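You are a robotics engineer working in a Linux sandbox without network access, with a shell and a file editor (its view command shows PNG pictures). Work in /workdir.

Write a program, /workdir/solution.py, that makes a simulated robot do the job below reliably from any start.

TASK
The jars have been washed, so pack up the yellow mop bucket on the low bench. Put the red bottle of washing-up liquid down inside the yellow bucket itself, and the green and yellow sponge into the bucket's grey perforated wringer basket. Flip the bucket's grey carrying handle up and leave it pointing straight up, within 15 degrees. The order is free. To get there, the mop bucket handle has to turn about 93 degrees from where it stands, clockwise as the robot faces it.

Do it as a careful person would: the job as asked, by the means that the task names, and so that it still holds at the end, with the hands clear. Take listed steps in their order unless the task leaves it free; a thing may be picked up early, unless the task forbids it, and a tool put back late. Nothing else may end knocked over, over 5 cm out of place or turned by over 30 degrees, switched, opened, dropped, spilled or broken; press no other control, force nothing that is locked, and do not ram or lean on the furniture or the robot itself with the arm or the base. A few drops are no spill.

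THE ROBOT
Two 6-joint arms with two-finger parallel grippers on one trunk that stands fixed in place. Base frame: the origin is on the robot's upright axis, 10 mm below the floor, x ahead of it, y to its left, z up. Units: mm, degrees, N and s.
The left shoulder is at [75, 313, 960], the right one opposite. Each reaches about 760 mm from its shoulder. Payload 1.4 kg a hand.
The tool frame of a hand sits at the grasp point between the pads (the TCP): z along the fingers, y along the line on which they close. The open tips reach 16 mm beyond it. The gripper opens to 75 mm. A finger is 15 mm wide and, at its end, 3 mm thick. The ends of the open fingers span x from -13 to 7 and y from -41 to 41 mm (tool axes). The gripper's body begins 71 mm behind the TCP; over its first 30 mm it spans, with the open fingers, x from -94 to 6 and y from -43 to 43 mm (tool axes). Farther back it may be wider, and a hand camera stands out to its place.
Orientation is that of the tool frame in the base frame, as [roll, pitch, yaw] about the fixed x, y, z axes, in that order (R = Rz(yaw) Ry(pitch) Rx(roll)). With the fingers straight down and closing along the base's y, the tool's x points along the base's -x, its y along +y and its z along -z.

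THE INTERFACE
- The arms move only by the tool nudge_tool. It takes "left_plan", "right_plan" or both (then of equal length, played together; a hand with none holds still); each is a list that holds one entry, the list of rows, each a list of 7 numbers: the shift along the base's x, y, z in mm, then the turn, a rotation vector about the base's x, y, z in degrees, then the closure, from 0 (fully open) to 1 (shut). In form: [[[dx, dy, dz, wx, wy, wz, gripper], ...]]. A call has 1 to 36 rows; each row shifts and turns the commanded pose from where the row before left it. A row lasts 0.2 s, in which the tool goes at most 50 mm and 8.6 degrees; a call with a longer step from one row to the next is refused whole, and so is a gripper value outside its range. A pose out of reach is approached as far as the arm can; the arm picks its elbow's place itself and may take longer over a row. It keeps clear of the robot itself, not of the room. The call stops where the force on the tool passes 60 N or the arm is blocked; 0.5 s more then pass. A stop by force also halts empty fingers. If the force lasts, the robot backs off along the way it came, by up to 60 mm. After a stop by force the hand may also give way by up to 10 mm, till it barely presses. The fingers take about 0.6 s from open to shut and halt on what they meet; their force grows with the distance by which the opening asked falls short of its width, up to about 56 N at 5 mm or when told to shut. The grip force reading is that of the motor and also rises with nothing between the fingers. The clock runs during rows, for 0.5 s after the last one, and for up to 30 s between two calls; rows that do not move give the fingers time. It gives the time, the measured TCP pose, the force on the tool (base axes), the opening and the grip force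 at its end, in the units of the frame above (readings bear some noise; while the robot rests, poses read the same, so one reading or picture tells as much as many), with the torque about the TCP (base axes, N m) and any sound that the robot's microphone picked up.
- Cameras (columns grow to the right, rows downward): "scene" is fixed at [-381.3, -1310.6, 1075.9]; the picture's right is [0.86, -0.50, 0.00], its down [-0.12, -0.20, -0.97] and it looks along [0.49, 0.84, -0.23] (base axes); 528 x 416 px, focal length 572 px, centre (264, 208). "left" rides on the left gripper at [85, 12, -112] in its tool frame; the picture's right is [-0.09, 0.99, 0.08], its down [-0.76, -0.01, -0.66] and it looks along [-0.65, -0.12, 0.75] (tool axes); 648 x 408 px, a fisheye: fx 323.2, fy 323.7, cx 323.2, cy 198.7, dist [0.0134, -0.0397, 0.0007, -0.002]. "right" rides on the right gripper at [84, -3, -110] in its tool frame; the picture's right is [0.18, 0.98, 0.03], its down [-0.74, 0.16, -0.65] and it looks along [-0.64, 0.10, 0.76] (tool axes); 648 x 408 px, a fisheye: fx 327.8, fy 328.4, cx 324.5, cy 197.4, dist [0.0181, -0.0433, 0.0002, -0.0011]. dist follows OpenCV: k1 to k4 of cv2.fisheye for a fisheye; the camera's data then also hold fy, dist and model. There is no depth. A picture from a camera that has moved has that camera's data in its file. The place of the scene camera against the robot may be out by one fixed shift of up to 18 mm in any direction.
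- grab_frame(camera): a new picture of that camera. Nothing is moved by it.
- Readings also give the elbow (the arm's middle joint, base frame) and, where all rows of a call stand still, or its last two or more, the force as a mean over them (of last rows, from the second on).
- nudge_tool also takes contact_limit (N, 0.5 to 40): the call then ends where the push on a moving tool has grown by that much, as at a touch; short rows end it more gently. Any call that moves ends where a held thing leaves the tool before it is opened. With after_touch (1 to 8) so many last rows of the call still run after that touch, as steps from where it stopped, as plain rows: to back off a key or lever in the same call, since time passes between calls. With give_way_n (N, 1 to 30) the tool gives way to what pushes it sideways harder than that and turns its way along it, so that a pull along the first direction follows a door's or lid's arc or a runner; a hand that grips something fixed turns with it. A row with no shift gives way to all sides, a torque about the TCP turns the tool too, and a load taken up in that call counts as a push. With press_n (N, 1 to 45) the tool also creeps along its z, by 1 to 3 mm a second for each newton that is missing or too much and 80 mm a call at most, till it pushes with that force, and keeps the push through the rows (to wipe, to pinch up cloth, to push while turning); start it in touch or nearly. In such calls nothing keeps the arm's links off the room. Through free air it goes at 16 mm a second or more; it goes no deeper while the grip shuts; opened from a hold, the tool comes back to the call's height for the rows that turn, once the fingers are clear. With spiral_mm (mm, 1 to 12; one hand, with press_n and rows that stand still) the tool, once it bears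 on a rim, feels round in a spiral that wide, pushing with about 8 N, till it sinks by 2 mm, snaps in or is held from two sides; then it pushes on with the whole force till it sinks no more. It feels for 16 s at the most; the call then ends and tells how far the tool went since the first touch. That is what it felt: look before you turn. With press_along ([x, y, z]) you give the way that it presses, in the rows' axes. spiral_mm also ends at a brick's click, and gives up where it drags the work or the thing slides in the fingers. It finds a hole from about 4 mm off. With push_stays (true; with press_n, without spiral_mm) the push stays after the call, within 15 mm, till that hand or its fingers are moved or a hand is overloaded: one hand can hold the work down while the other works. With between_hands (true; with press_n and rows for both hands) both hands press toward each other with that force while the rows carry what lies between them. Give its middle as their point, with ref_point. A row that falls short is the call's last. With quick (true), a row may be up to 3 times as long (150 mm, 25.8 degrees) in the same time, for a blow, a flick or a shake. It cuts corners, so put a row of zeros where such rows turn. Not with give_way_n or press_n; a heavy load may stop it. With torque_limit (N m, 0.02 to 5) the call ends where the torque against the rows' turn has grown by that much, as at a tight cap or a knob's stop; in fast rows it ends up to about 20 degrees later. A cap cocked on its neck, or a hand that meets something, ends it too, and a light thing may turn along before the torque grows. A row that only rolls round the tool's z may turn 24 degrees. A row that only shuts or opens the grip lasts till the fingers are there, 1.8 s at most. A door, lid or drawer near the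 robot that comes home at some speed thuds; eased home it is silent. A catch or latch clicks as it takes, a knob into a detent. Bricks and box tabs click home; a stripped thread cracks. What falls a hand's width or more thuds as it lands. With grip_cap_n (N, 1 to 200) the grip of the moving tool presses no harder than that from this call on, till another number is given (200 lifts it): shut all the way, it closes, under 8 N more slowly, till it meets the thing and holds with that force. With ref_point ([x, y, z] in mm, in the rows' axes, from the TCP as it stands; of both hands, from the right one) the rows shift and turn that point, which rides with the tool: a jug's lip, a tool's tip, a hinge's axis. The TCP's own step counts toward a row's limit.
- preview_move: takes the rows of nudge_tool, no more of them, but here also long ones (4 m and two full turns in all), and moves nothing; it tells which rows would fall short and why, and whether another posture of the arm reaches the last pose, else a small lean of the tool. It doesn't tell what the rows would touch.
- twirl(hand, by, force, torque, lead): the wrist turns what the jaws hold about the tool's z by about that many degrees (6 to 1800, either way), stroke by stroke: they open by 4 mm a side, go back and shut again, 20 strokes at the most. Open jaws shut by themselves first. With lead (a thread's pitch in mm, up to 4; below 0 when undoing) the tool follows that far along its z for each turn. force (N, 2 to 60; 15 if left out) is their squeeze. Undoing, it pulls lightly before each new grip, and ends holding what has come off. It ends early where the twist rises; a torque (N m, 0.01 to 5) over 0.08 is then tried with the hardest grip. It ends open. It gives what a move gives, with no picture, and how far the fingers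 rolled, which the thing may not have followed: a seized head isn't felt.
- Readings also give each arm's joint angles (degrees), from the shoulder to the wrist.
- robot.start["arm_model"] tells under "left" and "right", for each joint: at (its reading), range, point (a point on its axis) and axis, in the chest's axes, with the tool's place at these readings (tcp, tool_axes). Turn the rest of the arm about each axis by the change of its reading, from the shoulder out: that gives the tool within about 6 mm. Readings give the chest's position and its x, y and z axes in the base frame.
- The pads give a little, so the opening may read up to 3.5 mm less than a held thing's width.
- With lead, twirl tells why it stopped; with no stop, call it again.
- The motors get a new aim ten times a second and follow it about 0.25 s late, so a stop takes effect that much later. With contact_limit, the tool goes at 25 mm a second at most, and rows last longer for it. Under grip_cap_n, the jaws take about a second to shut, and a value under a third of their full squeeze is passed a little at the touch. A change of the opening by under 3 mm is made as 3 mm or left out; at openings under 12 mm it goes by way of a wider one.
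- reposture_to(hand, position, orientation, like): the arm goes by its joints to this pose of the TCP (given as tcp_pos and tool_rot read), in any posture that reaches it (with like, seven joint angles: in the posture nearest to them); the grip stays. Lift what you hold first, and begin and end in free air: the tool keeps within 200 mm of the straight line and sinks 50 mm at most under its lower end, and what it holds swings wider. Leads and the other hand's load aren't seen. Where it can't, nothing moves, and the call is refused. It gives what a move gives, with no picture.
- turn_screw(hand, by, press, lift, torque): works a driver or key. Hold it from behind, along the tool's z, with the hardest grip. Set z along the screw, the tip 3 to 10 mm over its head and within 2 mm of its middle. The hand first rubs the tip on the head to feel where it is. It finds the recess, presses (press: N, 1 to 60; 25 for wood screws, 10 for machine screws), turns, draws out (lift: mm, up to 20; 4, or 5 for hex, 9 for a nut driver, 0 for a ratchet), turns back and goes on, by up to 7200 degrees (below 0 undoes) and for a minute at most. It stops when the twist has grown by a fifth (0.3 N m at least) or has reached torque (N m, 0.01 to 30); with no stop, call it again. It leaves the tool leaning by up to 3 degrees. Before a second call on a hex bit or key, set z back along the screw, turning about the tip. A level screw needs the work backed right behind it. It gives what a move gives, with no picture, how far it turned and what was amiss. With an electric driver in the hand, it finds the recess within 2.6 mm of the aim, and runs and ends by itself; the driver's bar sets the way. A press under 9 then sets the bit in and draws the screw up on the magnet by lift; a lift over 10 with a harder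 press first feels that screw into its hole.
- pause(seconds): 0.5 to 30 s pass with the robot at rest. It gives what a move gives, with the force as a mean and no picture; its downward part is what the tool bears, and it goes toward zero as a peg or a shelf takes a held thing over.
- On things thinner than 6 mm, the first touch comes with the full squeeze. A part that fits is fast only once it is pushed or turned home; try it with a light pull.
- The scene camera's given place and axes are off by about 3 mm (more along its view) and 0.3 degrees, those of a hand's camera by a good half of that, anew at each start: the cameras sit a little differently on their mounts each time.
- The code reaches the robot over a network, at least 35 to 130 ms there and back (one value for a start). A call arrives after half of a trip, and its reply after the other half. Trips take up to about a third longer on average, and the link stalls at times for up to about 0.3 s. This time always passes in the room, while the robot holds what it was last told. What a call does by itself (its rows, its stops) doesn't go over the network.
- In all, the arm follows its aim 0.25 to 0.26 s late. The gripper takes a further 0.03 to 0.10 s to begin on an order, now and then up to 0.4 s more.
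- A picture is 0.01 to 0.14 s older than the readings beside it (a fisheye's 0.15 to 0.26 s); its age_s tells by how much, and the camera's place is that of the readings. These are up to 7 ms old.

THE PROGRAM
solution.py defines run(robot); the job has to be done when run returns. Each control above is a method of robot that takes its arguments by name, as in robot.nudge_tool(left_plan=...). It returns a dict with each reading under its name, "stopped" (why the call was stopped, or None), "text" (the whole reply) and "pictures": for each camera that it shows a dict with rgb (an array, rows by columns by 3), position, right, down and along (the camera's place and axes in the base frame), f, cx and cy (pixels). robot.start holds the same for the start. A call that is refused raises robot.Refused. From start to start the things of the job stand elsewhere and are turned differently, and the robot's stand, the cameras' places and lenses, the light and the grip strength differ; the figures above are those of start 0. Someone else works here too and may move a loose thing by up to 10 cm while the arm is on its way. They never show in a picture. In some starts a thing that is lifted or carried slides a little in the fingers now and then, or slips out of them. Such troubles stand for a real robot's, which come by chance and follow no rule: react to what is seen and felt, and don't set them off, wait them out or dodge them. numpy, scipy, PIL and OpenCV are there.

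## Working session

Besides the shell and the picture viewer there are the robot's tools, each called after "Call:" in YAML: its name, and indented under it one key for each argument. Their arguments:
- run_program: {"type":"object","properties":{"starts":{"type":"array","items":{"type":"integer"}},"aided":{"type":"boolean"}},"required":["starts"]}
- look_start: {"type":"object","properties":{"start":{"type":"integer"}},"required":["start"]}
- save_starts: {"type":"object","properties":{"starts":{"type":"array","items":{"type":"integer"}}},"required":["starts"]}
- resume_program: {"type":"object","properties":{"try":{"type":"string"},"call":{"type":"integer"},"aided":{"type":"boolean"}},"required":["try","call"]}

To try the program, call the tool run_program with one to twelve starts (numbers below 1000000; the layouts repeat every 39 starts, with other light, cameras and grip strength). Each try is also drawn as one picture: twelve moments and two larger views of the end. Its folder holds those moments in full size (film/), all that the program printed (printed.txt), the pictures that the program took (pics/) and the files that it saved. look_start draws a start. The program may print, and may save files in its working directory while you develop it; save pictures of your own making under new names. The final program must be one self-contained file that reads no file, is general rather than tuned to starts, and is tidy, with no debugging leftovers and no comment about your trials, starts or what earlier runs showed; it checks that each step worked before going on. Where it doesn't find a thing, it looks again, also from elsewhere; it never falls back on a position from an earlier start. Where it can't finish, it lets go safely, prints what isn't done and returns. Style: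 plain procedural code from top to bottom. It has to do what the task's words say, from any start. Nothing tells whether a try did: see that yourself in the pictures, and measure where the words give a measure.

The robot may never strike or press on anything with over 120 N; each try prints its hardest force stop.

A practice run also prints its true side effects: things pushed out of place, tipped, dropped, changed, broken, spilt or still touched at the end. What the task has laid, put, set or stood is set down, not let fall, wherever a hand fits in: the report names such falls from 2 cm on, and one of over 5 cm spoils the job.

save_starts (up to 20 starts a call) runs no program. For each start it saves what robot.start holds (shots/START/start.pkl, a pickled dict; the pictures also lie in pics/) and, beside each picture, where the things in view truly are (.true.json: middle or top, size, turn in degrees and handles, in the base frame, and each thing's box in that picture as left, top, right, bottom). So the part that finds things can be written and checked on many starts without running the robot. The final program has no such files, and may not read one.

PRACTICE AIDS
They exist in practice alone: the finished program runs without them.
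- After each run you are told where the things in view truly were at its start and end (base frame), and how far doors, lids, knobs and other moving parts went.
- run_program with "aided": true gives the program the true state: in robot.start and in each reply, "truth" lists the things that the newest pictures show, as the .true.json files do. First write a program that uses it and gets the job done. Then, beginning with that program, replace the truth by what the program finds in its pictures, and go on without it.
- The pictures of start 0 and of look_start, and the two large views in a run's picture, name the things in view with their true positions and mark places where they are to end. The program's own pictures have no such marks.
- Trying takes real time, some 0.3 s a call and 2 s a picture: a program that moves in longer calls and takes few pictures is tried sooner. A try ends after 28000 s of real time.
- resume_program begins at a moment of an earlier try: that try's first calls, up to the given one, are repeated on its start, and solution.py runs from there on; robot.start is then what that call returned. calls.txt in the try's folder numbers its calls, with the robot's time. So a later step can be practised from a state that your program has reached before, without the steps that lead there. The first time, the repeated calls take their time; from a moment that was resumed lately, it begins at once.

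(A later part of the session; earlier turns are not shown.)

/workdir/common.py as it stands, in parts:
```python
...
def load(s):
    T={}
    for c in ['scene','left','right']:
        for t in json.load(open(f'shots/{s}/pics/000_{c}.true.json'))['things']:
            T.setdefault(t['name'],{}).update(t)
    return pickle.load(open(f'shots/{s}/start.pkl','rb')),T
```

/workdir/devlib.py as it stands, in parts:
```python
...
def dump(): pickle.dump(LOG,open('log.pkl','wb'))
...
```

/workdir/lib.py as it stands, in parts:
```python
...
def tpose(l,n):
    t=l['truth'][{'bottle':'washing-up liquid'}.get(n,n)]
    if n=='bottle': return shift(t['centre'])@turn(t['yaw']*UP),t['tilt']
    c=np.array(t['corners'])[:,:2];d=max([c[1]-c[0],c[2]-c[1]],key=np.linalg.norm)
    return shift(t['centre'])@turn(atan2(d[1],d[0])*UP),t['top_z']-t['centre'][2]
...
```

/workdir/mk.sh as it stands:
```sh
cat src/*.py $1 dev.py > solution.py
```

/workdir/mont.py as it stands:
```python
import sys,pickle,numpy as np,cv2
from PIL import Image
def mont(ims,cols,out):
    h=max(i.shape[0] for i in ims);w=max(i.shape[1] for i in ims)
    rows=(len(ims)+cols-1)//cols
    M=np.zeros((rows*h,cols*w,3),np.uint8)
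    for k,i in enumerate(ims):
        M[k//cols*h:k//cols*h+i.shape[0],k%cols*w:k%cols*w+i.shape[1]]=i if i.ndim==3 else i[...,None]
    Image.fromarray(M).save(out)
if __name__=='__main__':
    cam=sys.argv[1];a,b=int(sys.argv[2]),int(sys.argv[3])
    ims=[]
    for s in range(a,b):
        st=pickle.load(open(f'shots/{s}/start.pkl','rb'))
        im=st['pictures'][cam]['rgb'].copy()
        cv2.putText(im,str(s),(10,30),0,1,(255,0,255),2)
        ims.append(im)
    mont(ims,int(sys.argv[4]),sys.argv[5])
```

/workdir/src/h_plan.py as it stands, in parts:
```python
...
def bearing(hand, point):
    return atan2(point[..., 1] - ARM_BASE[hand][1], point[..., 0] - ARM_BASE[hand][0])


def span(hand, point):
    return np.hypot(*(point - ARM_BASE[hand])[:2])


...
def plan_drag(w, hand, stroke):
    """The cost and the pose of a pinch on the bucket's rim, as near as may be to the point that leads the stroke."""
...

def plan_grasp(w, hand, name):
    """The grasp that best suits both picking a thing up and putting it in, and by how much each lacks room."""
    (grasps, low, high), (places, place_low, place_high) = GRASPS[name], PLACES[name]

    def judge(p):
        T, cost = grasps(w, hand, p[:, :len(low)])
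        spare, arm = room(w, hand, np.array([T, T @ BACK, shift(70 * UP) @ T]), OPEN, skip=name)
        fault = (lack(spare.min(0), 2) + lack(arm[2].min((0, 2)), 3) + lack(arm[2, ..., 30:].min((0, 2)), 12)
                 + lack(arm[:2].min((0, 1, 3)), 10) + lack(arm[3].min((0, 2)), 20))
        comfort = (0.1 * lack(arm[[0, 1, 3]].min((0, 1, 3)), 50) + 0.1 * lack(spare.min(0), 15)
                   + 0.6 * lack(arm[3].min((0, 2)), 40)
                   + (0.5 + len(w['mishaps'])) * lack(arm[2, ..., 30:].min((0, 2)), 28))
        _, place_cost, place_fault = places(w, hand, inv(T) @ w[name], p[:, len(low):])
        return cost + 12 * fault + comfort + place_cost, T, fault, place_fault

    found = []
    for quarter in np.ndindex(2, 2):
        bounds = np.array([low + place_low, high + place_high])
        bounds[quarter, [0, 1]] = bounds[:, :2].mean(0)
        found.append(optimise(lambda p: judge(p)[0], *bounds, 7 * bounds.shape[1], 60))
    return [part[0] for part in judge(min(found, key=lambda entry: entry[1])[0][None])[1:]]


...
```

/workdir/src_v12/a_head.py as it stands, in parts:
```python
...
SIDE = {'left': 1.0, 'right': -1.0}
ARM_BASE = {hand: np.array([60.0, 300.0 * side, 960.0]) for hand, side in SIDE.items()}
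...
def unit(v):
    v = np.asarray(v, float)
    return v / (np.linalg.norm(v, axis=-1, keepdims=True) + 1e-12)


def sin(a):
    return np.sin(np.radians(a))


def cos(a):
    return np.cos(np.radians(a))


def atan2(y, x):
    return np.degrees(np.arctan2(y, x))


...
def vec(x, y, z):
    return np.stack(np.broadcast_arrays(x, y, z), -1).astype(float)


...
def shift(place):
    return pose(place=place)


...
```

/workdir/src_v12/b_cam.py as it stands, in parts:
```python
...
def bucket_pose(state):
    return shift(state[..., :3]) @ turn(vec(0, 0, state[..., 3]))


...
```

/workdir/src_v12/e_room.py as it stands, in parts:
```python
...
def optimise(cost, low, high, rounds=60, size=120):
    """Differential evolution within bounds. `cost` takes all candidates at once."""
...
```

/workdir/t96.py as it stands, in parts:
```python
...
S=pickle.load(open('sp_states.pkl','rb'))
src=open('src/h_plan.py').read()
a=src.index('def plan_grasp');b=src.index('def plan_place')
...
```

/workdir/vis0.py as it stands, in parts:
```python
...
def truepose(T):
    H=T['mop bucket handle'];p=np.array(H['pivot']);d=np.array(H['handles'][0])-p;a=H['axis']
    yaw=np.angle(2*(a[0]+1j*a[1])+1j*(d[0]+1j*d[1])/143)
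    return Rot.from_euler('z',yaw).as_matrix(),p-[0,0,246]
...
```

View /workdir/m.png

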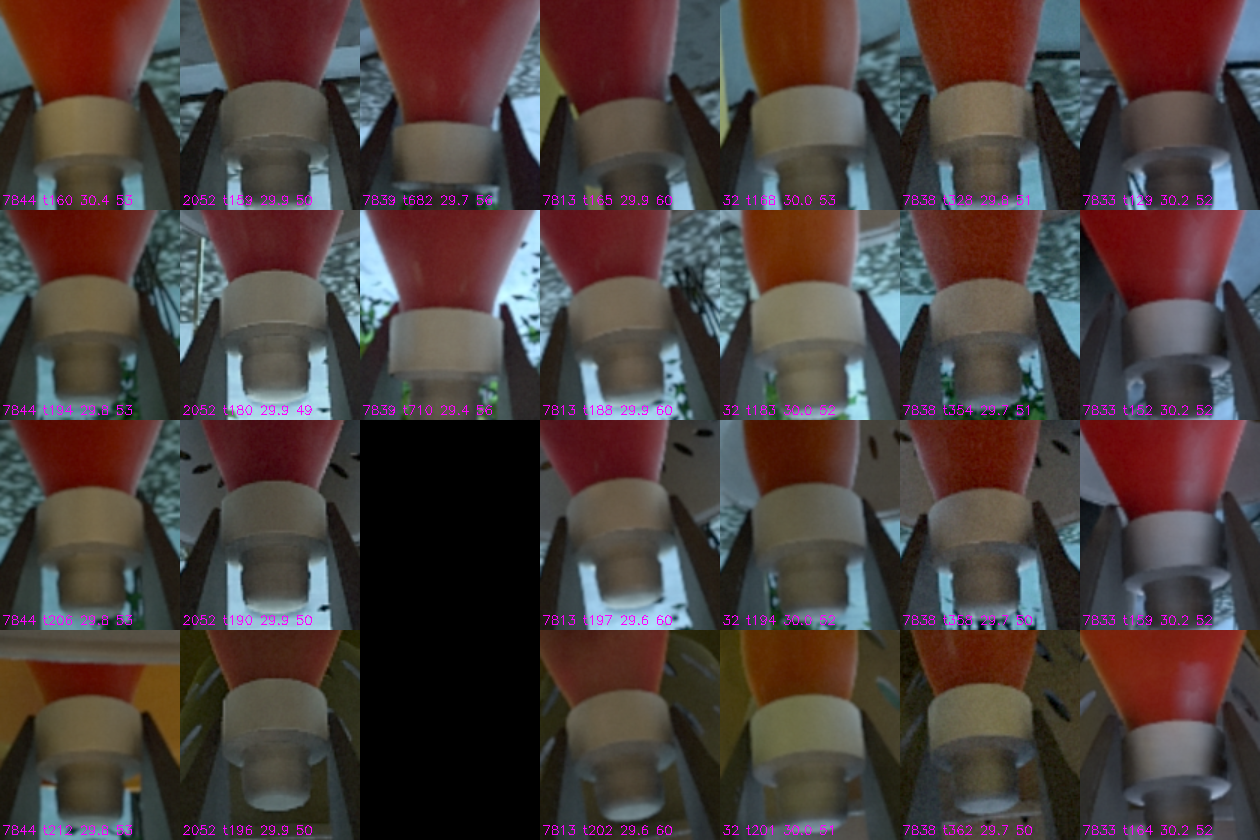

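```bash
cd /workdir && grep -l "a pose is out of reach" runs/*/full.txt runs/*/printed.txt | cut -d/ -f2 | sort -u | tr '\n' ' '; echo; grep -h -B3 "Mishap: a pose is out of reach" runs/0[4-6]*/full.txt | cut -c1-330 | head -24; for s in 7852 7865 7879 7873; do echo $s; awk '$1>2{printf "%s%s ", ($4=="reposture_to"?$1":":""),substr($4,1,1)}' runs/06?_start$s/calls.txt | tr -d ' '; echo; done
```

```text
017_start10 020_start12 020_start8 039_start128 041_start128 042_start49 052_start7813 053_start7826 053_start7827 054_start7826 062_start7839 063_start7852 064_start7865 065_start7879 
[10 c20 t61] spot sponge right [ -0. -20.   6.] dyaw 1 tilt 0/16.0 0.58 B [-0.2 -1.1  3. ] [369.0, 388.0] 93.0
handle [91.  4.] B [-0.2 -1.1  3. ] [369.0, 388.0] 93.0
! 23 left hand out of reach, approached as far as the arm can: row 21 (row 21: the arm would meet the robot's body; short by 32.0 mm and 4.0 degrees)
Mishap: a pose is out of reach
! 26 left hand out of reach, approached as far as the arm can: row 5 (row 5: the arm would meet the robot's body; short by 3.0 mm and 5.0 degrees)
Mishap: a pose is out of reach
! 29 left hand out of reach, approached as far as the arm can: row 4 (row 4: the arm would meet the robot's body; short by 2.0 mm and 3.0 degrees)
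Mishap: a pose is out of reach
! 32 left hand out of reach, approached as far as the arm can: row 3 (row 3: the arm would meet the robot's body; short by 3.0 mm and 3.0 degrees)
Mishap: a pose is out of reach
! 35 left hand out of reach, approached as far as the arm can: row 3 (row 3: the arm would meet the robot's body; short by 2.0 mm and 3.0 degrees)
Mishap: a pose is out of reach
! 39 left hand out of reach, approached as far as the arm can: row 2 (row 2: the arm would meet the robot's body; short by 4.0 mm and 1.0 degrees)
Mishap: a pose is out of reach
! 42 left hand out of reach, approached as far as the arm can: row 2 (row 2: the arm would meet the robot's body; short by 3.0 mm and 1.0 degrees)
Mishap: a pose is out of reach
! 45 left hand out of reach, approached as far as the arm can: row 3 (row 3: the arm would meet the robot's body; short by 8.0 mm and 2.0 degrees)
Mishap: a pose is out of reach
! 48 left hand out of reach, approached as far as the arm can: row 2 (row 2: the arm would meet the robot's body; short by 4.0 mm and 1.0 degrees)
Mishap: a pose is out of reach
! 51 left hand out of reach, approached as far as the arm can: row 2 (row 2: the arm would meet the robot's body; short by 4.0 mm and 1.0 degrees)
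Mishap: a pose is out of reach
--
[136 c307 t1019] wipe right 24 [ 18.  41. -24.  23.   1.] 565
7852
gnngngngnngngnnggngnngngggnnnnn34:rnngggnnn43:rgngnngngggnnnnnnnnnnngggnggnngngnngnnnnnnggnggnggnggnnnnngngnnnggnngnggnnnnnnnnnnnngnggngngnnnngnnnnnnnnnnnggnnnnnnggnnnnnggnnnnggnnnnnngngnnngggnngnnggnnnnnnggggnn
7865
gnngngngnngngnnggngnnnnngngngnngnggnnnnn43:rnngnngngnngnnnnnnnnnggnnggnnnnggnggnnnn83:rgnnnggnngnggnnnnnnnnnnngnggngngngnnnnnnnngggnnnnnnggnnnnnggnnnggnnnnnngngnnngggnngnnggnnnnnnnggggnn
7879
gnngngnngnngngnnggnngngnggnnnnnnnnnnnngnggngngngnnnnnn57:rgnngngngnnnnnnnnnnnggnnnnnngggnggnnnnnggnnnnnngngnnnggnngnnnggnnnnnnnnnnnnnnnn136:rgggnnngnnnggnnnnnnnnnnngnnggnnngngnngnnnnnnnnnggnggnggnggnnnnngngnnngggnngnnggnnnnnnggggnn
7873
gnngngnngnngngnnggngngngggnnnnnnnnnnngnggngngnnngnnnnnnggnnggnggnggnnnnngngnnnggnngnggnnnnnnnnnnngnggngngnngnnnnnnnnnn121:rgnngnngnngngngnnnnngnnnnnnnggngngngnnnnnnnnnnnnggnnnnnnnggnnnnggnnnnnggnnnnnngngnnngggnngnnggnnnnngnngnnggnnnnnnnnngggngnngggnnnnnnnggggnn
```

```bash
cd /workdir && cat > solution.py <<'EOF'
def run(robot):
    s=robot.start
    print(' / '.join(l for l in s['text'].splitlines() if not l.startswith(('t:','left_','right_','chest','left joints allow','right joints allow','stops so far','hardest')))[:400])
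    for h in('left','right'): print(h,s[h+'_tcp_pos'],s[h+'_joint angles'],s[h+'_width'],s[h+'_wrist_force'])
EOF
```

```text
(no output)
```

Call:
resume_program:
  try: "063_start7852"
  call: 42

```text
start 7852: the program ran to its end; ended at 145 s after 0 calls; force stops 0; side effects: none; picture: runs/066_start7852/film.png
truly, at the start (base frame, mm): washing-up liquid middle [429.0, 295.0, 497.0], turned 115.0 degrees; sponge middle [458.0, -137.0, 401.0]; mop bucket top [588.0, 80.0, 542.0], turned 4.0 degrees; mop bucket handle middle [530.0, -16.0, 626.0], turned to 93.0 degrees (shut 93.0, open -93.0)
truly, at the end (base frame, mm): washing-up liquid middle [429.0, 295.0, 497.0], turned 115.0 degrees; sponge middle [458.0, -137.0, 401.0]; mop bucket handle middle [492.0, -21.0, 626.0], turned to 93.0 degrees (shut 93.0, open -93.0); mop bucket middle [487.0, 71.0, 530.0], turned 3.0 degrees; earthenware jar middle [648.0, -467.0, 590.0], turned -98.0 degrees; jar lid middle [648.0, -467.0, 802.0], turned -98.0 degrees
truly, parts that move: mop bucket handle turns from 93 (shut) to -93 (open) degrees: 93 at the start, 93 to 93 on the way, 93 at the end
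right hand out of reach, approached as far as the arm can: row 34 (row 34: the arm can't take that pose from this posture; short by 6.0 mm and 1.0 degrees)
left [284.0, 457.1, 1064.8] [-35.1, -10.5, 0.0, 95.4, 69.8, 90.0, 0.2] 75.0 [1.4, 1.1, 0.7]
right [456.6, -177.3, 584.5] [10.6, 106.8, 0.0, 16.2, 70.9, 75.2, 7.3] 75.0 [-1.3, -0.5, 1.6]
```

Call:
resume_program:
  try: "064_start7865"
  call: 82

```text
start 7865: the program ran to its end; ended at 281 s after 0 calls; force stops 0; side effects: mop bucket is still touched; sponge was let fall 3 cm into its place; picture: runs/067_start7865/film.png
truly, at the start (base frame, mm): washing-up liquid middle [463.0, 415.0, 496.0], turned 7.0 degrees; mop bucket top [412.0, 141.0, 387.0], turned -4.0 degrees; sponge middle [513.0, -199.0, 399.0]; mop bucket top [567.0, 130.0, 540.0], turned -4.0 degrees; mop bucket handle middle [496.0, 42.0, 624.0], turned to 93.0 degrees (shut 93.0, open -93.0)
truly, at the end (base frame, mm): washing-up liquid middle [463.0, 415.0, 496.0], turned 7.0 degrees; mop bucket top [400.0, 133.0, 387.0], turned -4.0 degrees; sponge middle [555.0, 128.0, 556.0]; mop bucket top [555.0, 123.0, 540.0], turned -4.0 degrees; mop bucket handle middle [485.0, 35.0, 624.0], turned to 93.0 degrees (shut 93.0, open -93.0); mop bucket middle [491.0, 127.0, 528.0], turned -4.0 degrees
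truly, parts that move: mop bucket handle turns from 93 (shut) to -93 (open) degrees: 93 at the start, 93 to 93 on the way, 93 at the end
right hand out of reach, approached as far as the arm can: row 1 (row 1: the arm is stretched; short by 3.0 mm and 0.0 degrees)
left [284.5, 456.8, 1067.0] [-34.8, -10.3, 0.0, 94.8, 70.2, 90.1, 0.0] 75.0 [-0.7, -0.7, -2.7]
right [543.4, 127.3, 607.4] [42.7, 104.3, 0.0, 18.2, 15.4, 100.0, 20.9] 73.8 [1.2, 2.6, -1.4]
```

Call:
resume_program:
  try: "065_start7879"
  call: 135

```text
start 7879: the program ran to its end; ended at 319 s after 0 calls; force stops 0; side effects: mop bucket is still touched; picture: runs/068_start7879/film.png
truly, at the start (base frame, mm): washing-up liquid middle [491.0, 268.0, 489.0], turned -114.0 degrees; mop bucket top [663.0, 34.0, 381.0], turned -178.0 degrees; sponge middle [371.0, -186.0, 393.0]; mop bucket top [508.0, 29.0, 534.0], turned -178.0 degrees; mop bucket handle middle [570.0, 124.0, 618.0], turned to 93.0 degrees (shut 93.0, open -93.0)
truly, at the end (base frame, mm): washing-up liquid middle [651.0, 64.0, 493.0], turned -76.0 degrees; sponge middle [371.0, -186.0, 393.0]; mop bucket top [478.0, 43.0, 534.0], turned -177.0 degrees; mop bucket handle middle [538.0, 138.0, 618.0], turned to 93.0 degrees (shut 93.0, open -93.0); mop bucket middle [543.0, 46.0, 522.0], turned -177.0 degrees
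truly, parts that move: mop bucket handle turns from 93 (shut) to -93 (open) degrees: 93 at the start, 93 to 93 on the way, 93 at the end
right hand out of reach, approached as far as the arm can: row 5 (row 5: joint 2 at its end (1 is at the shoulder); short by 4.0 mm and 0.0 degrees)
left [284.1, 456.6, 1066.8] [-34.9, -10.1, 0.0, 94.7, 70.4, 90.1, -0.2] 74.8 [2.4, 0.9, 1.6]
right [375.5, 5.8, 491.1] [22.5, 118.7, 0.0, 58.6, -37.1, 34.4, 91.2] 0.0 [-6.8, -0.4, 5.0]
```

```bash
cd /workdir && cat src/*.py > solution.py
```

```text
(no output)
```

```bash
cd /workdir && sh mk.sh; cat lg.sh sp.sh
```

```text
# lg.sh run from to [grep -v pattern]
sed -n "$2,$3p" runs/$1/full.txt | sed 's/  */ /g; s/\[ /[/g; s/ \]/]/g; s/\.0\b//g' | cut -c1-160
# sp.sh run pattern count : log from first match, brief
n=$(grep -n "$2" runs/$1/full.txt | head -1 | cut -d: -f1); sh lg.sh $1 $n 9999 | sed 's/ B \[.*//; s/ c[0-9]* t[0-9]*\]/]/; s/\. / /g; s/\.\]/]/g' | grep -v -E "${4:-NONE}" | head -$3
```

Call:
run_program:
  starts: [7860,7872,7865,7871]
  aided: true

```text
start 7860: the program ran to its end; ended at 660 s after 243 calls; force stops 1, the hardest at 60 N; side effects: sponge was let fall 4 cm into its place; picture: runs/069_start7860/film.png
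truly, at the start (base frame, mm): washing-up liquid middle [397.0, 406.0, 499.0], turned 65.0 degrees; mop bucket top [431.0, 176.0, 390.0], turned -16.0 degrees; sponge middle [558.0, -81.0, 403.0]; mop bucket top [580.0, 133.0, 543.0], turned -16.0 degrees; mop bucket handle middle [492.0, 62.0, 628.0], turned to 93.0 degrees (shut 93.0, open -93.0)
truly, at the end (base frame, mm): washing-up liquid middle [423.0, 148.0, 503.0], turned 43.0 degrees; sponge middle [581.0, 125.0, 560.0]; mop bucket top [581.0, 132.0, 543.0], turned -7.0 degrees; mop bucket handle middle [517.0, 138.0, 725.0], turned to 0.6 degrees (shut 93.0, open -93.0); jar lid middle [528.0, -507.0, 803.0], turned -107.0 degrees
truly, parts that move: mop bucket handle turns from 93 (shut) to -93 (open) degrees: 93 at the start, 0.6 to 93 on the way, 0.6 at the end
Mishap: the hand is caught on something
Done: the bucket is packed and its handle is up.

start 7872: the program ran to its end; ended at 447 s after 179 calls; force stops 0; side effects: none; picture: runs/069_start7872/film.png
truly, at the start (base frame, mm): washing-up liquid middle [442.0, 402.0, 501.0], turned 98.0 degrees; sponge middle [456.0, -275.0, 405.0]; mop bucket top [616.0, 29.0, 546.0], turned -86.0 degrees; mop bucket handle middle [519.0, 87.0, 630.0], turned to 93.0 degrees (shut 93.0, open -93.0)
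truly, at the end (base frame, mm): washing-up liquid middle [601.0, 185.0, 505.0], turned 31.0 degrees; sponge middle [624.0, 27.0, 562.0]; mop bucket top [618.0, 32.0, 546.0], turned -85.0 degrees; mop bucket handle middle [614.0, 97.0, 728.0], turned to -1.2 degrees (shut 93.0, open -93.0); jar lid middle [507.0, -556.0, 806.0], turned -48.0 degrees
truly, parts that move: mop bucket handle turns from 93 (shut) to -93 (open) degrees: 93 at the start, -1.2 to 93 on the way, -1.2 at the end
Done: the bucket is packed and its handle is up.

start 7865: the program ran to its end; ended at 586 s after 233 calls; force stops 0; side effects: none; picture: runs/069_start7865/film.png
truly, at the start (base frame, mm): washing-up liquid middle [463.0, 415.0, 496.0], turned 7.0 degrees; mop bucket top [412.0, 141.0, 387.0], turned -4.0 degrees; sponge middle [513.0, -199.0, 399.0]; mop bucket top [567.0, 130.0, 540.0], turned -4.0 degrees; mop bucket handle middle [496.0, 42.0, 624.0], turned to 93.0 degrees (shut 93.0, open -93.0)
truly, at the end (base frame, mm): washing-up liquid middle [388.0, 139.0, 500.0], turned -99.0 degrees; mop bucket top [408.0, 134.0, 387.0], turned -2.0 degrees; sponge middle [557.0, 134.0, 556.0]; mop bucket top [563.0, 128.0, 540.0], turned -2.0 degrees; mop bucket handle middle [498.0, 130.0, 722.0], turned to 0.4 degrees (shut 93.0, open -93.0); jar lid middle [584.0, -486.0, 800.0], turned -59.0 degrees
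truly, parts that move: mop bucket handle turns from 93 (shut) to -93 (open) degrees: 93 at the start, 0.4 to 93 on the way, 0.4 at the end
Mishap: stopped in row 7 (left hand): the held thing left the tool; the commanded pose is 
Done: the bucket is packed and its handle is up.

start 7871: the program ran to its end; ended at 298 s after 144 calls; force stops 0; side effects: sponge was let fall 3 cm into its place; picture: runs/069_start7871/film.png
truly, at the start (base frame, mm): washing-up liquid middle [611.0, 265.0, 500.0], turned 139.0 degrees; sponge middle [385.0, -214.0, 404.0]; mop bucket top [644.0, 37.0, 545.0], turned -8.0 degrees; mop bucket handle middle [568.0, -46.0, 629.0], turned to 93.0 degrees (shut 93.0, open -93.0); jar lid middle [466.0, -570.0, 805.0], turned -104.0 degrees
truly, at the end (base frame, mm): washing-up liquid middle [478.0, 56.0, 504.0], turned 163.0 degrees; sponge middle [643.0, 39.0, 561.0]; mop bucket top [645.0, 35.0, 545.0], turned -8.0 degrees; mop bucket handle middle [580.0, 43.0, 727.0], turned to 0.5 degrees (shut 93.0, open -93.0); jar lid middle [466.0, -570.0, 805.0], turned -104.0 degrees
truly, parts that move: mop bucket handle turns from 93 (shut) to -93 (open) degrees: 93 at the start, 0.5 to 93 on the way, 0.5 at the end
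Done: the bucket is packed and its handle is up.
```

```bash
cd /workdir && cat src/*.py > solution.py; for s in 7860 7872 7865 7871; do echo == $s; grep -h "plan sponge\|place.* r lag\|drawn\|set_down r\|along\|Mishap\|wipe" runs/069_start$s/full.txt | cut -c1-175; done
```

```text
== 7860
[13 c24 t62] plan sponge right [ 5.8 18. ] q [ 25. 122.  37. -21.  95.  10.] held [-17.  -3.  22.]
[13 c24 t62] wipe right 1 [-18.  43.  23.   0.  -1.] 544
[13 c24 t62] plan sponge right [ 0.  17.9] q [ 28. 113.  61. -34. 102.  12.] held [-17.  -1.  21.]
[13 c24 t62] wipe right 1 [-18.  43.  23.   0.  -0.] 544
[13 c24 t62] plan sponge right [ 1.7 22. ] q [ 28. 118.  44. -20.  96.  15.] held [ 3. -0.  3.]
[13 c24 t62] wipe right 1 [-18.  43.  23.   0.  -1.] 544
[13 c24 t62] plan sponge right [ 0. 18.] q [ 23. 114.  56. -29.  99.  10.] held [-18.  -0.  19.]
[16 c34 t116] plan sponge right [ 0.  18.4] q [ 28. 113.  62. -33. 103.  14.] held [-17.  -2.  20.]
[16 c34 t116] wipe right 0 [-6. 21. 24.  0. -1.] 486
[16 c34 t116] plan sponge right [ 0.  10.2] q [ 22. 116.  38.  10.  92.  17.] held [23. -0. -4.]
[16 c34 t116] wipe right 0 [-6. 21. 24.  0. -1.] 486
[16 c34 t116] plan sponge right [ 0.  11.7] q [ 27. 116.  39.   5.  94.  19.] held [25.  1. -7.]
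[16 c34 t116] wipe right 0 [-6. 21. 24.  0. -1.] 486
[16 c34 t116] plan sponge right [ 0.  12.2] q [ 19. 116.  39.   4.  95.  15.] held [25. -1. -7.]
Mishap: the hand is caught on something
[18 c43 t153] plan sponge right [ 0.  20.6] q [ 26. 116.  46. -16. 100.  19.] held [ 5. -0.  1.]
[18 c43 t153] wipe right 0 [-6. 21. 24.  0. -1.] 486
[18 c43 t153] plan sponge right [ 0.  10.4] q [ 23. 116.  38.   9.  94.  18.] held [26.  0. -6.]
[18 c43 t153] wipe right 0 [-6. 21. 24.  0. -1.] 486
[18 c43 t153] plan sponge right [ 0.  13.1] q [ 28. 116.  39.   5.  98.  22.] held [21. -0. -6.]
[18 c43 t153] wipe right 0 [-6. 21. 24.  0. -0.] 486
[18 c43 t153] plan sponge right [ 0. 12.] q [ 19. 116.  39.   4.  93.  13.] held [24.  0. -6.]
[21 c53 t205] plan sponge right [ 0.  10.4] q [ 24. 116.  38.   7.  92.   9.] held [27.  0. -7.]
[21 c53 t205] plan sponge right [0.  8.8] q [ 23. 116.  37.  10.  90.   9.] held [21.  0. -3.]
[21 c53 t205] plan sponge right [0.  9.8] q [ 24. 116.  37.  12.  93.   9.] held [15.  0. -1.]
[21 c53 t205] plan sponge right [0.  7.5] q [ 27. 109.  79. -47.  98.   7.] held [-17.  -1.  20.]
[21 c53 t205] plan sponge right [0.  3.8] q [ 27. 109.  79. -47.  97.   8.] held [-17.  -1.  19.]
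[21 c53 t205] plan sponge right [0.  3.7] q [ 27. 109.  80. -47.  97.  10.] held [-19.  -0.  21.]
drawn [-86.6  24.5  -0. ] [-71.   28.4   0.8] 345 B [ 8.4  0.2 -0.9] [446.0, 178.0] 93.0
[30 c82 t304] plan sponge right [0.  9.8] q [ 23. 115.  39.  12.  91.  11.] held [ 6. -0.  2.]
[30 c82 t304] plan sponge right [0.  7.7] q [ 24. 116.  37.  14.  91.  11.] held [8. 0. 2.]
[30 c82 t304] plan sponge right [0. 2.] q [ 27. 109.  79. -47.  98.   9.] held [-18.  -1.  21.]
drawn [-42.5  11.1  -0. ] [-98.8  60.5   1.3] 352 B [ 8.6  0.3 -0.4] [418.0, 210.0] 93.0
[39 c109 t385] plan sponge right [0.  7.8] q [ 23. 116.  37.  11.  90.   7.] held [19.  1. -2.]
[39 c109 t385] plan sponge right [0.  9.3] q [ 24. 116.  36.  14.  91.  10.] held [12. -0.  1.]
[42 c121 t416] place 11.1 [-27.5  -7.8  24.4  -9.6  44.4  24.8   0.1  -0.1] r lag [-0.9  0.3 -1.1] w 51.8 5.1 W 0.0 [ 5.3 -6.2  1.7] dyaw 0 tilt 0/16.0
[50 c141 t446]   mv set_down r lag [1.5 0.3 1.1] w 51.8 4.7 [ 3.1 -3.5  2.9] dyaw -5 tilt 28/35.0 B [ 8.1  0.7 -0.4] [418.0, 210.0] 93.0
[51 c144 t448] grip set_down r lag [-0.  -2.5 -5.1] w 73.7 0.1 B [ 7.1  2.7 -0.4] [419.0, 208.0] 93.0
[53 c149 t454] along False 0 0 0.0 z 174
drawn [ 99.1 -59.7  -0. ] [-0.9 -9.5  1.7] 353 B [7.5 2.3 0.1] [517.0, 138.0] 93.0
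== 7872
[31 c70 t170] plan sponge right [0.  5.6] q [  3. 114.  38.  16.  92.   4.] held [ 9. -0.  3.]
[31 c70 t170] plan sponge right [0.  2.1] q [  4. 106.  98. -75.  94.   6.] held [-17.   1.  21.]
[31 c70 t170] plan sponge right [0.  7.4] q [  4. 102.  92. -55.  94.   4.] held [-6.  0.  9.]
[31 c70 t170] plan sponge right [0.  0.4] q [  4. 106.  98. -74.  92.   5.] held [-18.   0.  22.]
drawn [  4.6 -69.8   0. ] [  2.6 -65.5  -0. ] 271 B [ 3.6 -1.8 -1.2] [614.0, 26.0] 93.0
[40 c96 t269] plan sponge right [0. 0.] q [  4. 106.  98. -74.  92.   1.] held [-18.  -1.  22.]
[43 c106 t295] place 0.0 [ -1.4 -16.3   1.3  -1.7  22.8 -12.8  -0.1   0.1] r lag [-1.7  0.8  0.1] w 51.8 3.5 W 0.0 [-16.7   0.2  -3.9] dyaw -2 tilt 1/17.0
[53 c125 t320]   mv set_down r lag [-3.4 -0.8 -8.1] w 51.8 3.6 [ -2.3 -16.1   9.3] dyaw -5 tilt 19/30.0 B [ 0.4 -1.3 -1.3] [614.0, 26.0] 93.0
[54 c128 t323] grip set_down r lag [ 1.8 -0.1 -1.2] w 73.5 0.1 B [ 1.4 -1.3 -1.3] [613.0, 26.0] 93.0
[57 c134 t329] along False 0 0 0.0 z 174
drawn [ 1.1 65.3  0. ] [-3.2  6.5 -0. ] 275 B [ 0.8 -0.9 -1.2] [611.0, 97.0] 93.0
== 7865
[11 c21 t60] plan sponge right [ 0.  14.8] q [ 11. 115.  41.   1.  72. -40.] held [ 9. -1. -0.]
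[11 c21 t60] wipe right 0 [  4.  16. -17.   0.   1.] 464
[11 c21 t60] plan sponge right [0.  8.2] q [ 16. 116.  38.  19.  83. -43.] held [17.  0.  1.]
[11 c21 t60] wipe right 0 [  4.  16. -17.   0.   1.] 464
[11 c21 t60] plan sponge right [0.  5.2] q [ 19. 116.  37.  16.  83. -37.] held [18. -0. -0.]
[11 c21 t60] wipe right 0 [  4.  16. -17.   0.   1.] 464
[11 c21 t60] plan sponge right [0.  7.9] q [ 12. 116.  37.  16.  83. -41.] held [21. -2. -0.]
[14 c31 t112] plan sponge right [0.  4.7] q [ 20. 116.  38.  16.  83. -39.] held [20.  0. -0.]
[14 c31 t112] plan sponge right [0.  6.5] q [ 19. 116.  38.  18.  82. -42.] held [8. 0. 2.]
[14 c31 t112] plan sponge right [0.  3.7] q [  9. 109.  76. -37.  63. -40.] held [-8.  1. 12.]
[14 c31 t112] plan sponge right [0.  4.9] q [ 10. 107.  73. -24.  65. -45.] held [-9.  0. 11.]
[14 c31 t112] plan sponge right [0. 0.] q [  8. 107.  78. -34.  65. -41.] held [-20.   3.  20.]
Mishap: stopped in row 7 (left hand): the held thing left the tool; the commanded pose is now the measured one
[21 c51 t186] plan sponge right [ 0.  10.1] q [ 19. 116.  41.  14.  82. -37.] held [12.  0.  1.]
[21 c51 t186] plan sponge right [0.  6.3] q [ 19. 116.  41.  14.  85. -36.] held [9. 0. 2.]
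[21 c51 t186] plan sponge right [0.  8.8] q [ 11. 108.  71. -22.  68. -41.] held [-7. -0.  9.]
[21 c51 t186] plan sponge right [0.  0.5] q [  7. 110.  79. -42.  64. -38.] held [-18.   2.  21.]
drawn [-69.8   4.9  -0. ] [-62.3  26.8   0.2] 3 B [-0.7  2.1  0.4] [440.0, 161.0] 93.0
[30 c78 t271] plan sponge right [0.  7.5] q [ 18. 115.  42.  11.  82. -37.] held [6. 0. 3.]
[30 c78 t271] plan sponge right [0.  2.1] q [  9. 111.  74. -36.  64. -37.] held [-11.   1.  15.]
[30 c78 t271] plan sponge right [0. 0.] q [  8. 110.  76. -38.  64. -38.] held [-19.   2.  21.]
drawn [-49.9  -2.3  -0. ] [-95.4  25.5   0.8] -1 B [0.2 1.8 0.9] [406.0, 160.0] 93.0
[39 c102 t332] plan sponge right [0.  1.4] q [  8. 107.  79. -35.  66. -38.] held [-18.   3.  18.]
[42 c111 t354] place 2.4 [-15.8  10.   13.9   0.2  26.7  21.8   0.1  -0.1] r lag [-0.9 -1.2 -1.6] w 51.5 4.3 W 0.0 [-3.6 -8.   0.9] dyaw -3 tilt 0/17.0
[50 c129 t380]   mv set_down r lag [ 0.9 -1.2 -1. ] w 51.5 4.1 [-10.9  -2.6   7.3] dyaw -2 tilt 17/27.0 B [-0.3  0.8  1.4] [406.0, 160.0] 93.0
[51 c132 t382] grip set_down r lag [ 1.6  0.6 -0.7] w 73.5 0.0 B [-0.3  2.8  1.4] [406.0, 158.0] 93.0
[53 c137 t388] along False 0 0 0.0 z 172
drawn [ 95.9 -22.9  -0. ] [-4.1 -4.8  1.2] -2 B [-0.5  1.5  1.4] [498.0, 130.0] 93.0
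== 7871
[11 c22 t65] plan sponge right [0.  1.3] q [ 18. 116.  39.  27.  91.  -9.] held [27. -0.  7.]
[14 c37 t93] place 1.2 [-26.3  -7.5   4.7 -11.5  49.4   8.5  -0.    0. ] r lag [-2.1  0.5 -0.4] w 50.0 4.1 W 0.0 [-18.7   3.3   1.7] dyaw 0 tilt 0/17.0
[22 c54 t120]   mv set_down r lag [ 3.  -1.3  2.2] w 50.0 4.5 [-9.3  3.6  1.3] dyaw 2 tilt 57/48.0 B [ 1.1 -1.4  0.2] [580.0, 46.0] 93.0
[23 c57 t122] grip set_down r lag [ 0.   0.8 -3.7] w 74.2 0.1 B [1.1 0.6 0.2] [580.0, 44.0] 93.0
[25 c62 t128] along False 0 0 0.0 z 173
```

```bash
cd /workdir && export OMP_NUM_THREADS=1 OPENBLAS_NUM_THREADS=1; grep -n "^!" runs/069_*/full.txt | cut -c6-220; python - <<'EOF'
import pickle
C=pickle.load(open('runs/069_start7860/calls.pkl','rb'))
for k,(n,kw,r) in enumerate(C):
    if r.get('stopped'): print(k,n,r['stopped'],list(kw))
EOF
cat > t101.py <<'EOF'
import pickle,glob,re
out=[]
for f in sorted(glob.glob('runs/*/log.pkl')):
    if f<'runs/036': continue
    idx=sorted({int(m) for m in re.findall(r'\[(\d+) c\d+ t\d+\] plan sponge right',open(f.replace('log.pkl','full.txt')).read())})
    if not idx: continue
    L=pickle.load(open(f,'rb'))
    for i in idx[:1]+idx[1:][-2:]:
        if i+1>=len(L): continue
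        l=L[i+1];w=dict(l['w'],read=l['read'],mishaps=[])
        if w['sponge'] is not None: out.append((f[5:-8],i,w))
pickle.dump(out,open('sp_states.pkl','wb'));print(len(out))
EOF
python t101.py
```

```text
90 nudge_tool stopped in row 1 (left hand): the force on the tool passed its limit at 60 N (the readings are from after the stop); the commanded pose is now the measured one ['left_plan']
45
```

```bash
cd /workdir && grep -n "c8[0-9] \|c9[0-9] " runs/069_start7860/full.txt | grep -v "plan sponge" | cut -c1-150; python - <<'EOF'
import pickle
C=pickle.load(open('runs/069_start7860/calls.pkl','rb'))
for k in range(87,98):
    n,kw,r=C[k]
    if 'left_width' in r: print(k,n,r['left_tcp_pos'],r['left_wrist_force'],r['left_width'],r['left_grasp_force'])
EOF
grep -B6 -A4 "Mishap" runs/069_start7865/full.txt | grep -v "plan sponge"| cut -c1-150
```

```text
69:[30 c82 t304] spot sponge right [ 4.7 -0.6  1.1] dyaw -1 tilt 0/15.0 0.42 B [ 8.3  0.8 -0.9] [446.0, 178.0] 93.0
73:[30 c82 t304] push left [drag] 2 [ -2.  -1.   3. -25.]
74:[30 c82 t304] push right [drag] 16 [ 38.   1.  -2. -21.]
75:[30 c82 t304] push left [186.   0. 120.] 190 [-15.9  42.9  98.1   7.7  -0.1]
76:[30 c82 t304] push right [186.   0. 120.] 654 [ -6.7  55.2 105.5  14.7   0.4]
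77:[31 c85 t338] push left [drag] 2 [ -2.  -1.   4. -24.]
78:[33 c89 t345]   mv drag l lag [ 0.3  0.1 -0.7] w 74.4 0.2  B [ 8.2  1.  -0.5] [446.0, 178.0] 93.0
79:[33 c90 t347]   mv drag l lag [-0.2  0.  -0.1] w 74.4 0.1  B [ 8.2  1.  -0.5] [446.0, 178.0] 93.0
80:[34 c93 t349] grip drag l lag [-0.1 -0.1  0. ] w 11.8 57.6 B [ 5.2 -1.  -0.5] [449.0, 180.0] 93.0
81:[34 c94 t351]   mv drag l lag [-1.8 -2.1  1.6] w 11.5 58.1  B [ 4.2 -6.  -4.5] [450.0, 185.0] 93.0
82:[34 c95 t355]   mv drag l lag [11.7 -2.7  1.4] w 10.3 58.3  B [ 26.2 -29.   -4.5] [428.0, 208.0] 93.0
83:[34 c96 t356]   mv drag l lag [12.6 -2.6  1. ] w 10.3 57.7  B [ 36.2 -34.   -4.5] [418.0, 213.0] 93.0
84:[34 c97 t358]   fl relax l lag [ 1.9 -1.6  2.2] w 8.6 57.6 B [ 34.2 -33.   -5.5] [420.0, 212.0] 93.0
85:[34 c98 t360]   mv drag l lag [-1.5  0.3 -1.7] w 8.9 58.1  B [ 36.2 -31.   -0.5] [418.0, 210.0] 93.0
86:[34 c99 t360]   fl relax l lag [-1.5 -0.7 -0.1] w 8.9 58.2 B [ 36.2 -31.   -0.5] [418.0, 210.0] 93.0
88 nudge_tool [273.9, 228.3, 697.8] [-1.8, -1.1, 2.7] 74.4 0.2
89 nudge_tool [273.2, 228.2, 658.0] [-1.4, -0.7, 3.6] 74.4 0.1
90 nudge_tool [271.6, 227.6, 658.6] [-0.2, 0.7, 0.0] 12.0 58.3
91 reposture_to [271.5, 227.5, 658.6] [-0.3, -0.2, -0.8] 11.8 57.6
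93 nudge_tool [271.6, 226.1, 667.7] [0.7, -1.1, -5.3] 11.5 58.1
94 nudge_tool [242.8, 236.9, 667.7] [0.9, -0.7, -4.8] 10.3 58.3
95 nudge_tool [232.1, 240.1, 667.3] [1.1, -1.2, -4.6] 10.3 57.7
96 nudge_tool [234.0, 238.5, 669.5] [0.2, 1.6, -4.7] 8.6 57.6
97 nudge_tool [232.4, 238.8, 659.7] [-1.4, 0.8, 3.9] 8.9 58.1
[15 c34 t154] push left [drag] 4 [-10.  -0.   5. -23.]
[17 c38 t161]   mv drag l lag [ 0.4  0.2 -0.9] w 75.0 0.0  B [0.1 1.7 0.5] [502.0, 135.0] 93.0
[17 c39 t162]   mv drag l lag [-0.1 -0.1 -2.1] w 75.0 0.1  B [0.1 1.7 0.5] [502.0, 135.0] 93.0
[18 c41 t164] grip drag l lag [ 3.5 -0.3 -2.4] w 14.9 54.0 B [-1.9  3.7  0.5] [504.0, 133.0] 93.0
[18 c44 t168]   fl relax l lag [ 0. -0.  0.] w 0.0 41.5 B [-1.9  2.7  0.5] [504.0, 134.0] 93.0
[19 c46 t169] grip drag l lag [0.1 0.2 0. ] w 75.0 0.0 B [-1.9  2.7  0.5] [504.0, 134.0] 93.0
Mishap: stopped in row 7 (left hand): the held thing left the tool; the commanded pose is now the measured one
[20 c48 t171]   mv rise l lag [-1.4 -0.1  0.5] w 75.0 0.1  B [-0.1  1.5  0.6] [504.0, 134.0] 93.0
[21 c51 t186] spot sponge right [-3.1  1.1  3.6] dyaw -1 tilt 0/16.0 0.26 B [-0.5  2.1  0.6] [504.0, 134.0] 93.0
```

```bash
cd /workdir && export OMP_NUM_THREADS=1 OPENBLAS_NUM_THREADS=1; cat > t102.py <<'EOF'
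from lib import *
from multiprocessing import Pool
S=pickle.load(open('sp_states.pkl','rb'))
src=open('src/h_plan.py').read()
a=src.index('def plan_grasp');b=src.index('    found = []',a)
exec(src[a:b].replace('def plan_grasp','def get_judge')+'    return judge,np.array([low+place_low,high+place_high],float)\n')
def cells(judge,B,dims,rounds,size):
    out=[]
    for q in np.ndindex(*[2]*len(dims)):
        b=B.copy();b[q,dims]=b[:,dims].mean(0)
        out.append(optimise(lambda p:judge(p)[0],*b,rounds,size))
    return min(out,key=lambda e:e[1])
def one(s):
    judge,B=get_judge(s[2],'right','sponge');res=[]
    for dims,rounds,size in(([0,1],98,60),([0,5],98,60),([0,1,5],98,60),([0,1,5],200,80)):
        t=time.time();p,c=cells(judge,B,dims,rounds,size);res.append((c,sum(judge(p[None])[2:])[0],time.time()-t,p))
    return res
if __name__=='__main__':
    np.set_printoptions(precision=1)
    R=Pool(2).map(one,S,1);pickle.dump(R,open('t102.pkl','wb'))
    for s,r in zip(S,R):
        if max(x[0] for x in r)-min(x[0] for x in r)>10: print(s[0][:3],s[0][9:],s[1],[f'{x[0]:.0f}/{x[1]:.0f}' for x in r],min(r,key=lambda x:x[0])[3][:12])
    A=np.array([[x[:3] for x in r] for r in R]);print(A.mean(0))
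EOF
timeout 3000 python t102.py
```

```text
Still running in the background as job /tmp/bash_jobs.1000/456bc2f4f606 (pid 5701).
```

```bash
cat /tmp/bash_jobs.1000/456bc2f4f606/std* | sed 's/  */ /g'
```

```text
062 7838 20 ['60/0', '98/6', '61/1', '58/0'] [ 0.9 -1. 11. -4. 1. 43.5 -11.9 15.6 5.4 2.9 29.4 20. ]
062 7845 11 ['252/18', '247/19', '233/18', '225/18'] [ 0.1 -1. 11. -3.9 -8.7 40.8 -28.3 -19.5 0. -3.5 59.4 -7.9]
069 7860 39 ['117/7', '138/10', '117/7', '114/10'] [ 0.1 0.7 11. 0.1 -0.4 18. -26.9 -8.4 23.1 -8.6 43.8 26.5]
069 7865 39 ['62/0', '79/5', '59/0', '57/0'] [ -0.8 -1. 11. -3.9 -5.5 41.2 -16.9 12.3 5.2 0.6 26.7 22.4]
[[115.8 6.6 5.5]
 [117.3 6.8 5.5]
 [115.1 6.5 10.9]
 [113.5 6.4 26.9]]
```

```bash
cd /workdir && export OMP_NUM_THREADS=1 OPENBLAS_NUM_THREADS=1; cat > t103.py <<'EOF'
from t102 import *
def one(s):
    judge,B=get_judge(s[2],'right','sponge');B=B.copy();B[1,1]=-0.8;B[1,2]=12.5;B[:,5]=[33,50]
    t=time.time();p,c=cells(judge,B,[0],98,60);return (c,sum(judge(p[None])[2:])[0],time.time()-t,p)
if __name__=='__main__':
    np.set_printoptions(precision=1)
    R0=pickle.load(open('t102.pkl','rb'));R=Pool(2).map(one,S,1);pickle.dump(R,open('t103.pkl','wb'))
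    for s,r0,r in zip(S,R0,R):
        if r[0]<r0[0][0]-5 or s[0]=='069_start7860': print(s[0][:3],s[0][9:],s[1],[f'{x[0]:.0f}/{x[1]:.0f}' for x in (r0[0],r0[3],r)],r[3][:12])
EOF
timeout 570 python t103.py | sed 's/  */ /g'
```

```text
062 7826 32 ['81/5', '75/6', '70/0'] [ 0.6 -1. 11.1 -4.5 -8.7 45.2 -19.1 7.6 0.2 1.3 25.3 16.5]
062 7845 11 ['252/18', '225/18', '223/18'] [ 0.8 -1. 11. -3.9 -8.6 40.8 -27.7 -19.8 0. -1.7 59.2 -9.8]
069 7860 13 ['290/24', '294/24', '290/24'] [ 0.4 -1. 11.1 1.4 5.7 44. -28.7 -1.5 0.1 -7.1 62.4 1.2]
069 7860 30 ['106/9', '105/9', '110/9'] [-0.5 -0.8 11. 1.4 2.1 44.4 -9.8 21.6 24.8 -2.6 40. 35.1]
069 7860 39 ['117/7', '114/10', '194/15'] [ 0.1 -0.9 11.6 -0.1 -3. 40.5 14.5 -2.9 9.6 7. 47.4 -20.9]
```

```bash
cd /workdir && cat common.py | head -30; grep -n "def truepose" -A12 vis0.py; ls shots | wc -l; ls shots/21 shots/21/pics; grep -l "draw_bucket_near\|plan_grasp" t*.py | tr '\n' ' '
```

```text
import json,pickle,numpy as np
def load(s):
    T={}
    for c in ['scene','left','right']:
        for t in json.load(open(f'shots/{s}/pics/000_{c}.true.json'))['things']:
            T.setdefault(t['name'],{}).update(t)
    return pickle.load(open(f'shots/{s}/start.pkl','rb')),T
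108:def truepose(T):
109-    H=T['mop bucket handle'];p=np.array(H['pivot']);d=np.array(H['handles'][0])-p;a=H['axis']
110-    yaw=np.angle(2*(a[0]+1j*a[1])+1j*(d[0]+1j*d[1])/143)
111-    return Rot.from_euler('z',yaw).as_matrix(),p-[0,0,246]
112-def campose(pic,Rb,pb):
113-    C=axes(pic);return C.T@Rb,C.T@(pb-pic['position'])
114-def rays(pic,U):
115-    U=np.asarray(U,float);x=(U[...,0]-pic['cx'])/pic['f'];y=(U[...,1]-pic['cy'])/pic.get('fy',pic['f'])
116-    if 'dist' not in pic: return unit(np.stack([x,y,np.ones_like(x)],-1))
117-    d=np.hypot(x,y)+1e-9;k=pic['dist'];T=np.linspace(0,1.45,400);t=np.interp(d,T*(1+k[0]*T**2+k[1]*T**4+k[2]*T**6+k[3]*T**8),T)
118-    return np.stack([np.sin(t)*x/d,np.sin(t)*y/d,np.cos(t)],-1)
119-def mount(pic,read,h):
120-    R=rpy(read[h+'_tool_rot']);return R.T@axes(pic),R.T@(pic['position']-np.array(read[h+'_tcp_pos']))
60
shots/21:
pics
start.pkl

shots/21/pics:
000_left.json
000_left.png
000_left.true.json
000_right.json
000_right.png
000_right.true.json
000_scene.json
000_scene.png
000_scene.true.json
t102.py t12.py t22.py t30.py t38.py t47.py t63.py t80.py t96.py 
```

```bash
cd /workdir && export OMP_NUM_THREADS=1 OPENBLAS_NUM_THREADS=1; cat > t104.py <<'EOF'
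from lib import *
from multiprocessing import Pool
def world(s):
    st,T=load(s);Rb,pb=truepose(T);l=dict(truth=T)
    w=dict(state=np.r_[pb,atan2(Rb[1,0],Rb[0,0]),np.zeros(24)],handle=93.,mishaps=[],home=pb.copy(),jar=np.array(T['jar lid']['centre']) if 'jar lid' in T else None,carrier={})
    w['sponge']=tpose(l,'sponge')[0];w['bottle']=tpose(l,'bottle')[0] if 'washing-up liquid' in T else None
    return w
def one(s):
    try:w=world(s)
    except Exception as e: return f'{s} {e!r}'
    h='right';d=span(h,w['sponge'][:3,3])
    if d>445: w['sponge']=shift(np.ceil((d-445)/55)*55*unit((ARM_BASE[h]-w['sponge'][:3,3])*[1,1,0]))@w['sponge']
    f=sum(plan_grasp(w,h,'sponge')[1:]);out=f'{s} f{f:.0f}'
    if f<2: return ''
    L=bucket_pose(w['state'])[:3,0];to=unit((ARM_BASE[h]-w['state'][:3])*[1,1,0]);way=np.sign(to@L)*L
    out+=f' ang {np.degrees(np.arccos(way@to)):.0f}'
    for wy in (way,unit(way+to)):
        out+=' |'
        for dist in(50,80,115):
            g=sum(plan_grasp(dict(w,state=w['state']+np.r_[dist*wy,np.zeros(25)]),h,'sponge')[1:]);out+=f' {dist}:{g:.1f}'
            if g<1: break
        out+=f" drag {min(plan_drag(w,x,dist*wy)[0] for x in SIDE):.0f}"
    return out
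if __name__=='__main__':
    for r in Pool(2).imap(one,range(39)):
        if r: print(r,flush=True)
EOF
timeout 570 python t104.py
```

```text
1 f4 ang 31 | 50:1.3 80:1.3 115:1.3 drag 0 | 50:1.3 80:1.5 115:1.6 drag 0
2 f8 ang 39 | 50:2.0 80:2.4 115:0.0 drag 0 | 50:2.0 80:0.0 drag 0
3 f5 ang 25 | 50:5.7 80:5.4 115:5.4 drag 10 | 50:5.7 80:5.4 115:5.4 drag 2
5 f18 ang 45 | 50:4.3 80:2.9 115:8.5 drag 0 | 50:3.1 80:6.0 115:0.1 drag 0
6 f19 ang 46 | 50:3.5 80:2.0 115:2.5 drag 16 | 50:2.2 80:2.0 115:0.0 drag 1
7 f3 ang 21 | 50:0.0 drag 0 | 50:0.1 drag 0
9 f9 ang 32 | 50:0.0 drag 0 | 50:0.0 drag 0
11 f30 ang 9 | 50:16.6 80:7.7 115:6.3 drag 13 | 50:13.6 80:8.4 115:6.1 drag 8
13 f11 ang 36 | 50:8.9 80:3.7 115:4.1 drag 6 | 50:8.1 80:5.3 115:5.7 drag 1
16 f3 ang 30 | 50:3.1 80:1.7 115:1.7 drag 31 | 50:2.4 80:3.0 115:3.1 drag 7
19 f6 ang 39 | 50:9.2 80:3.0 115:1.5 drag 0 | 50:8.2 80:1.5 115:1.5 drag 0
20 f5 ang 42 | 50:0.1 drag 0 | 50:0.3 drag 0
21 f13 ang 61 | 50:7.5 80:0.0 drag 0 | 50:0.0 drag 0
22 f18 ang 38 | 50:5.5 80:2.0 115:2.0 drag 0 | 50:2.5 80:2.0 115:3.7 drag 0
23 f6 ang 29 | 50:3.5 80:2.9 115:4.0 drag 1 | 50:3.1 80:4.1 115:11.6 drag 0
26 f4 ang 49 | 50:3.0 80:0.0 drag 2 | 50:0.0 drag 0
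31 f9 ang 30 | 50:6.8 80:0.0 drag 0 | 50:0.5 drag 0
32 f8 ang 41 | 50:1.2 80:0.1 drag 0 | 50:0.1 drag 0
33 f6 ang 59 | 50:0.0 drag 2 | 50:0.0 drag 0
34 f12 ang 37 | 50:2.8 80:12.0 115:30.9 drag 1 | 50:2.0 80:18.6 115:27.1 drag 0
35 f3 ang 52 | 50:0.2 drag 0 | 50:3.2 80:3.5 115:2.8 drag 0
37 f9 ang 65 | 50:0.1 drag 2 | 50:0.0 drag 0
38 f12 ang 21 | 50:0.1 drag 0 | 50:0.0 drag 0
```

```bash
cd /workdir && export OMP_NUM_THREADS=1 OPENBLAS_NUM_THREADS=1; cat > t105.py <<'EOF'
from t104 import *
def one(s):
    w=world(s);h='left'
    if w['bottle'] is None: return f'{s} no bottle'
    f=sum(plan_grasp(w,h,'bottle')[1:]);out=f'{s} f{f:.0f}'
    if f<2: return ''
    b=bearing(h,w['state'][:3]);a=(w['state'][3]-b+90)%180-90
    out+=f' ang {a:.0f}'
    if abs(a)<35: return out
    for hd in (b+a,b+np.clip(a,-35,35)):
        out+=' |';wy=-vec(cos(hd),sin(hd),0)
        for dist in(30,50,80,115):
            g=sum(plan_grasp(dict(w,state=w['state']+np.r_[dist*wy,np.zeros(25)]),h,'bottle')[1:]);out+=f' {dist}:{g:.1f}'
            if g<1: break
    return out
if __name__=='__main__':
    for r in Pool(2).imap(one,range(39)):
        if r: print(r,flush=True)
EOF
timeout 570 python t105.py
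```

```text
0 f54 ang 7
1 f18 ang 30
4 f6 ang 19
5 f6 ang 8
12 f4 ang 22
14 f9 ang 33
17 f9 ang 26
29 f9 ang 53 | 30:3.6 50:1.7 80:0.0 | 30:4.1 50:1.1 80:0.0
30 f9 ang 62 | 30:3.7 50:2.2 80:0.8 | 30:3.2 50:1.1 80:0.0
```

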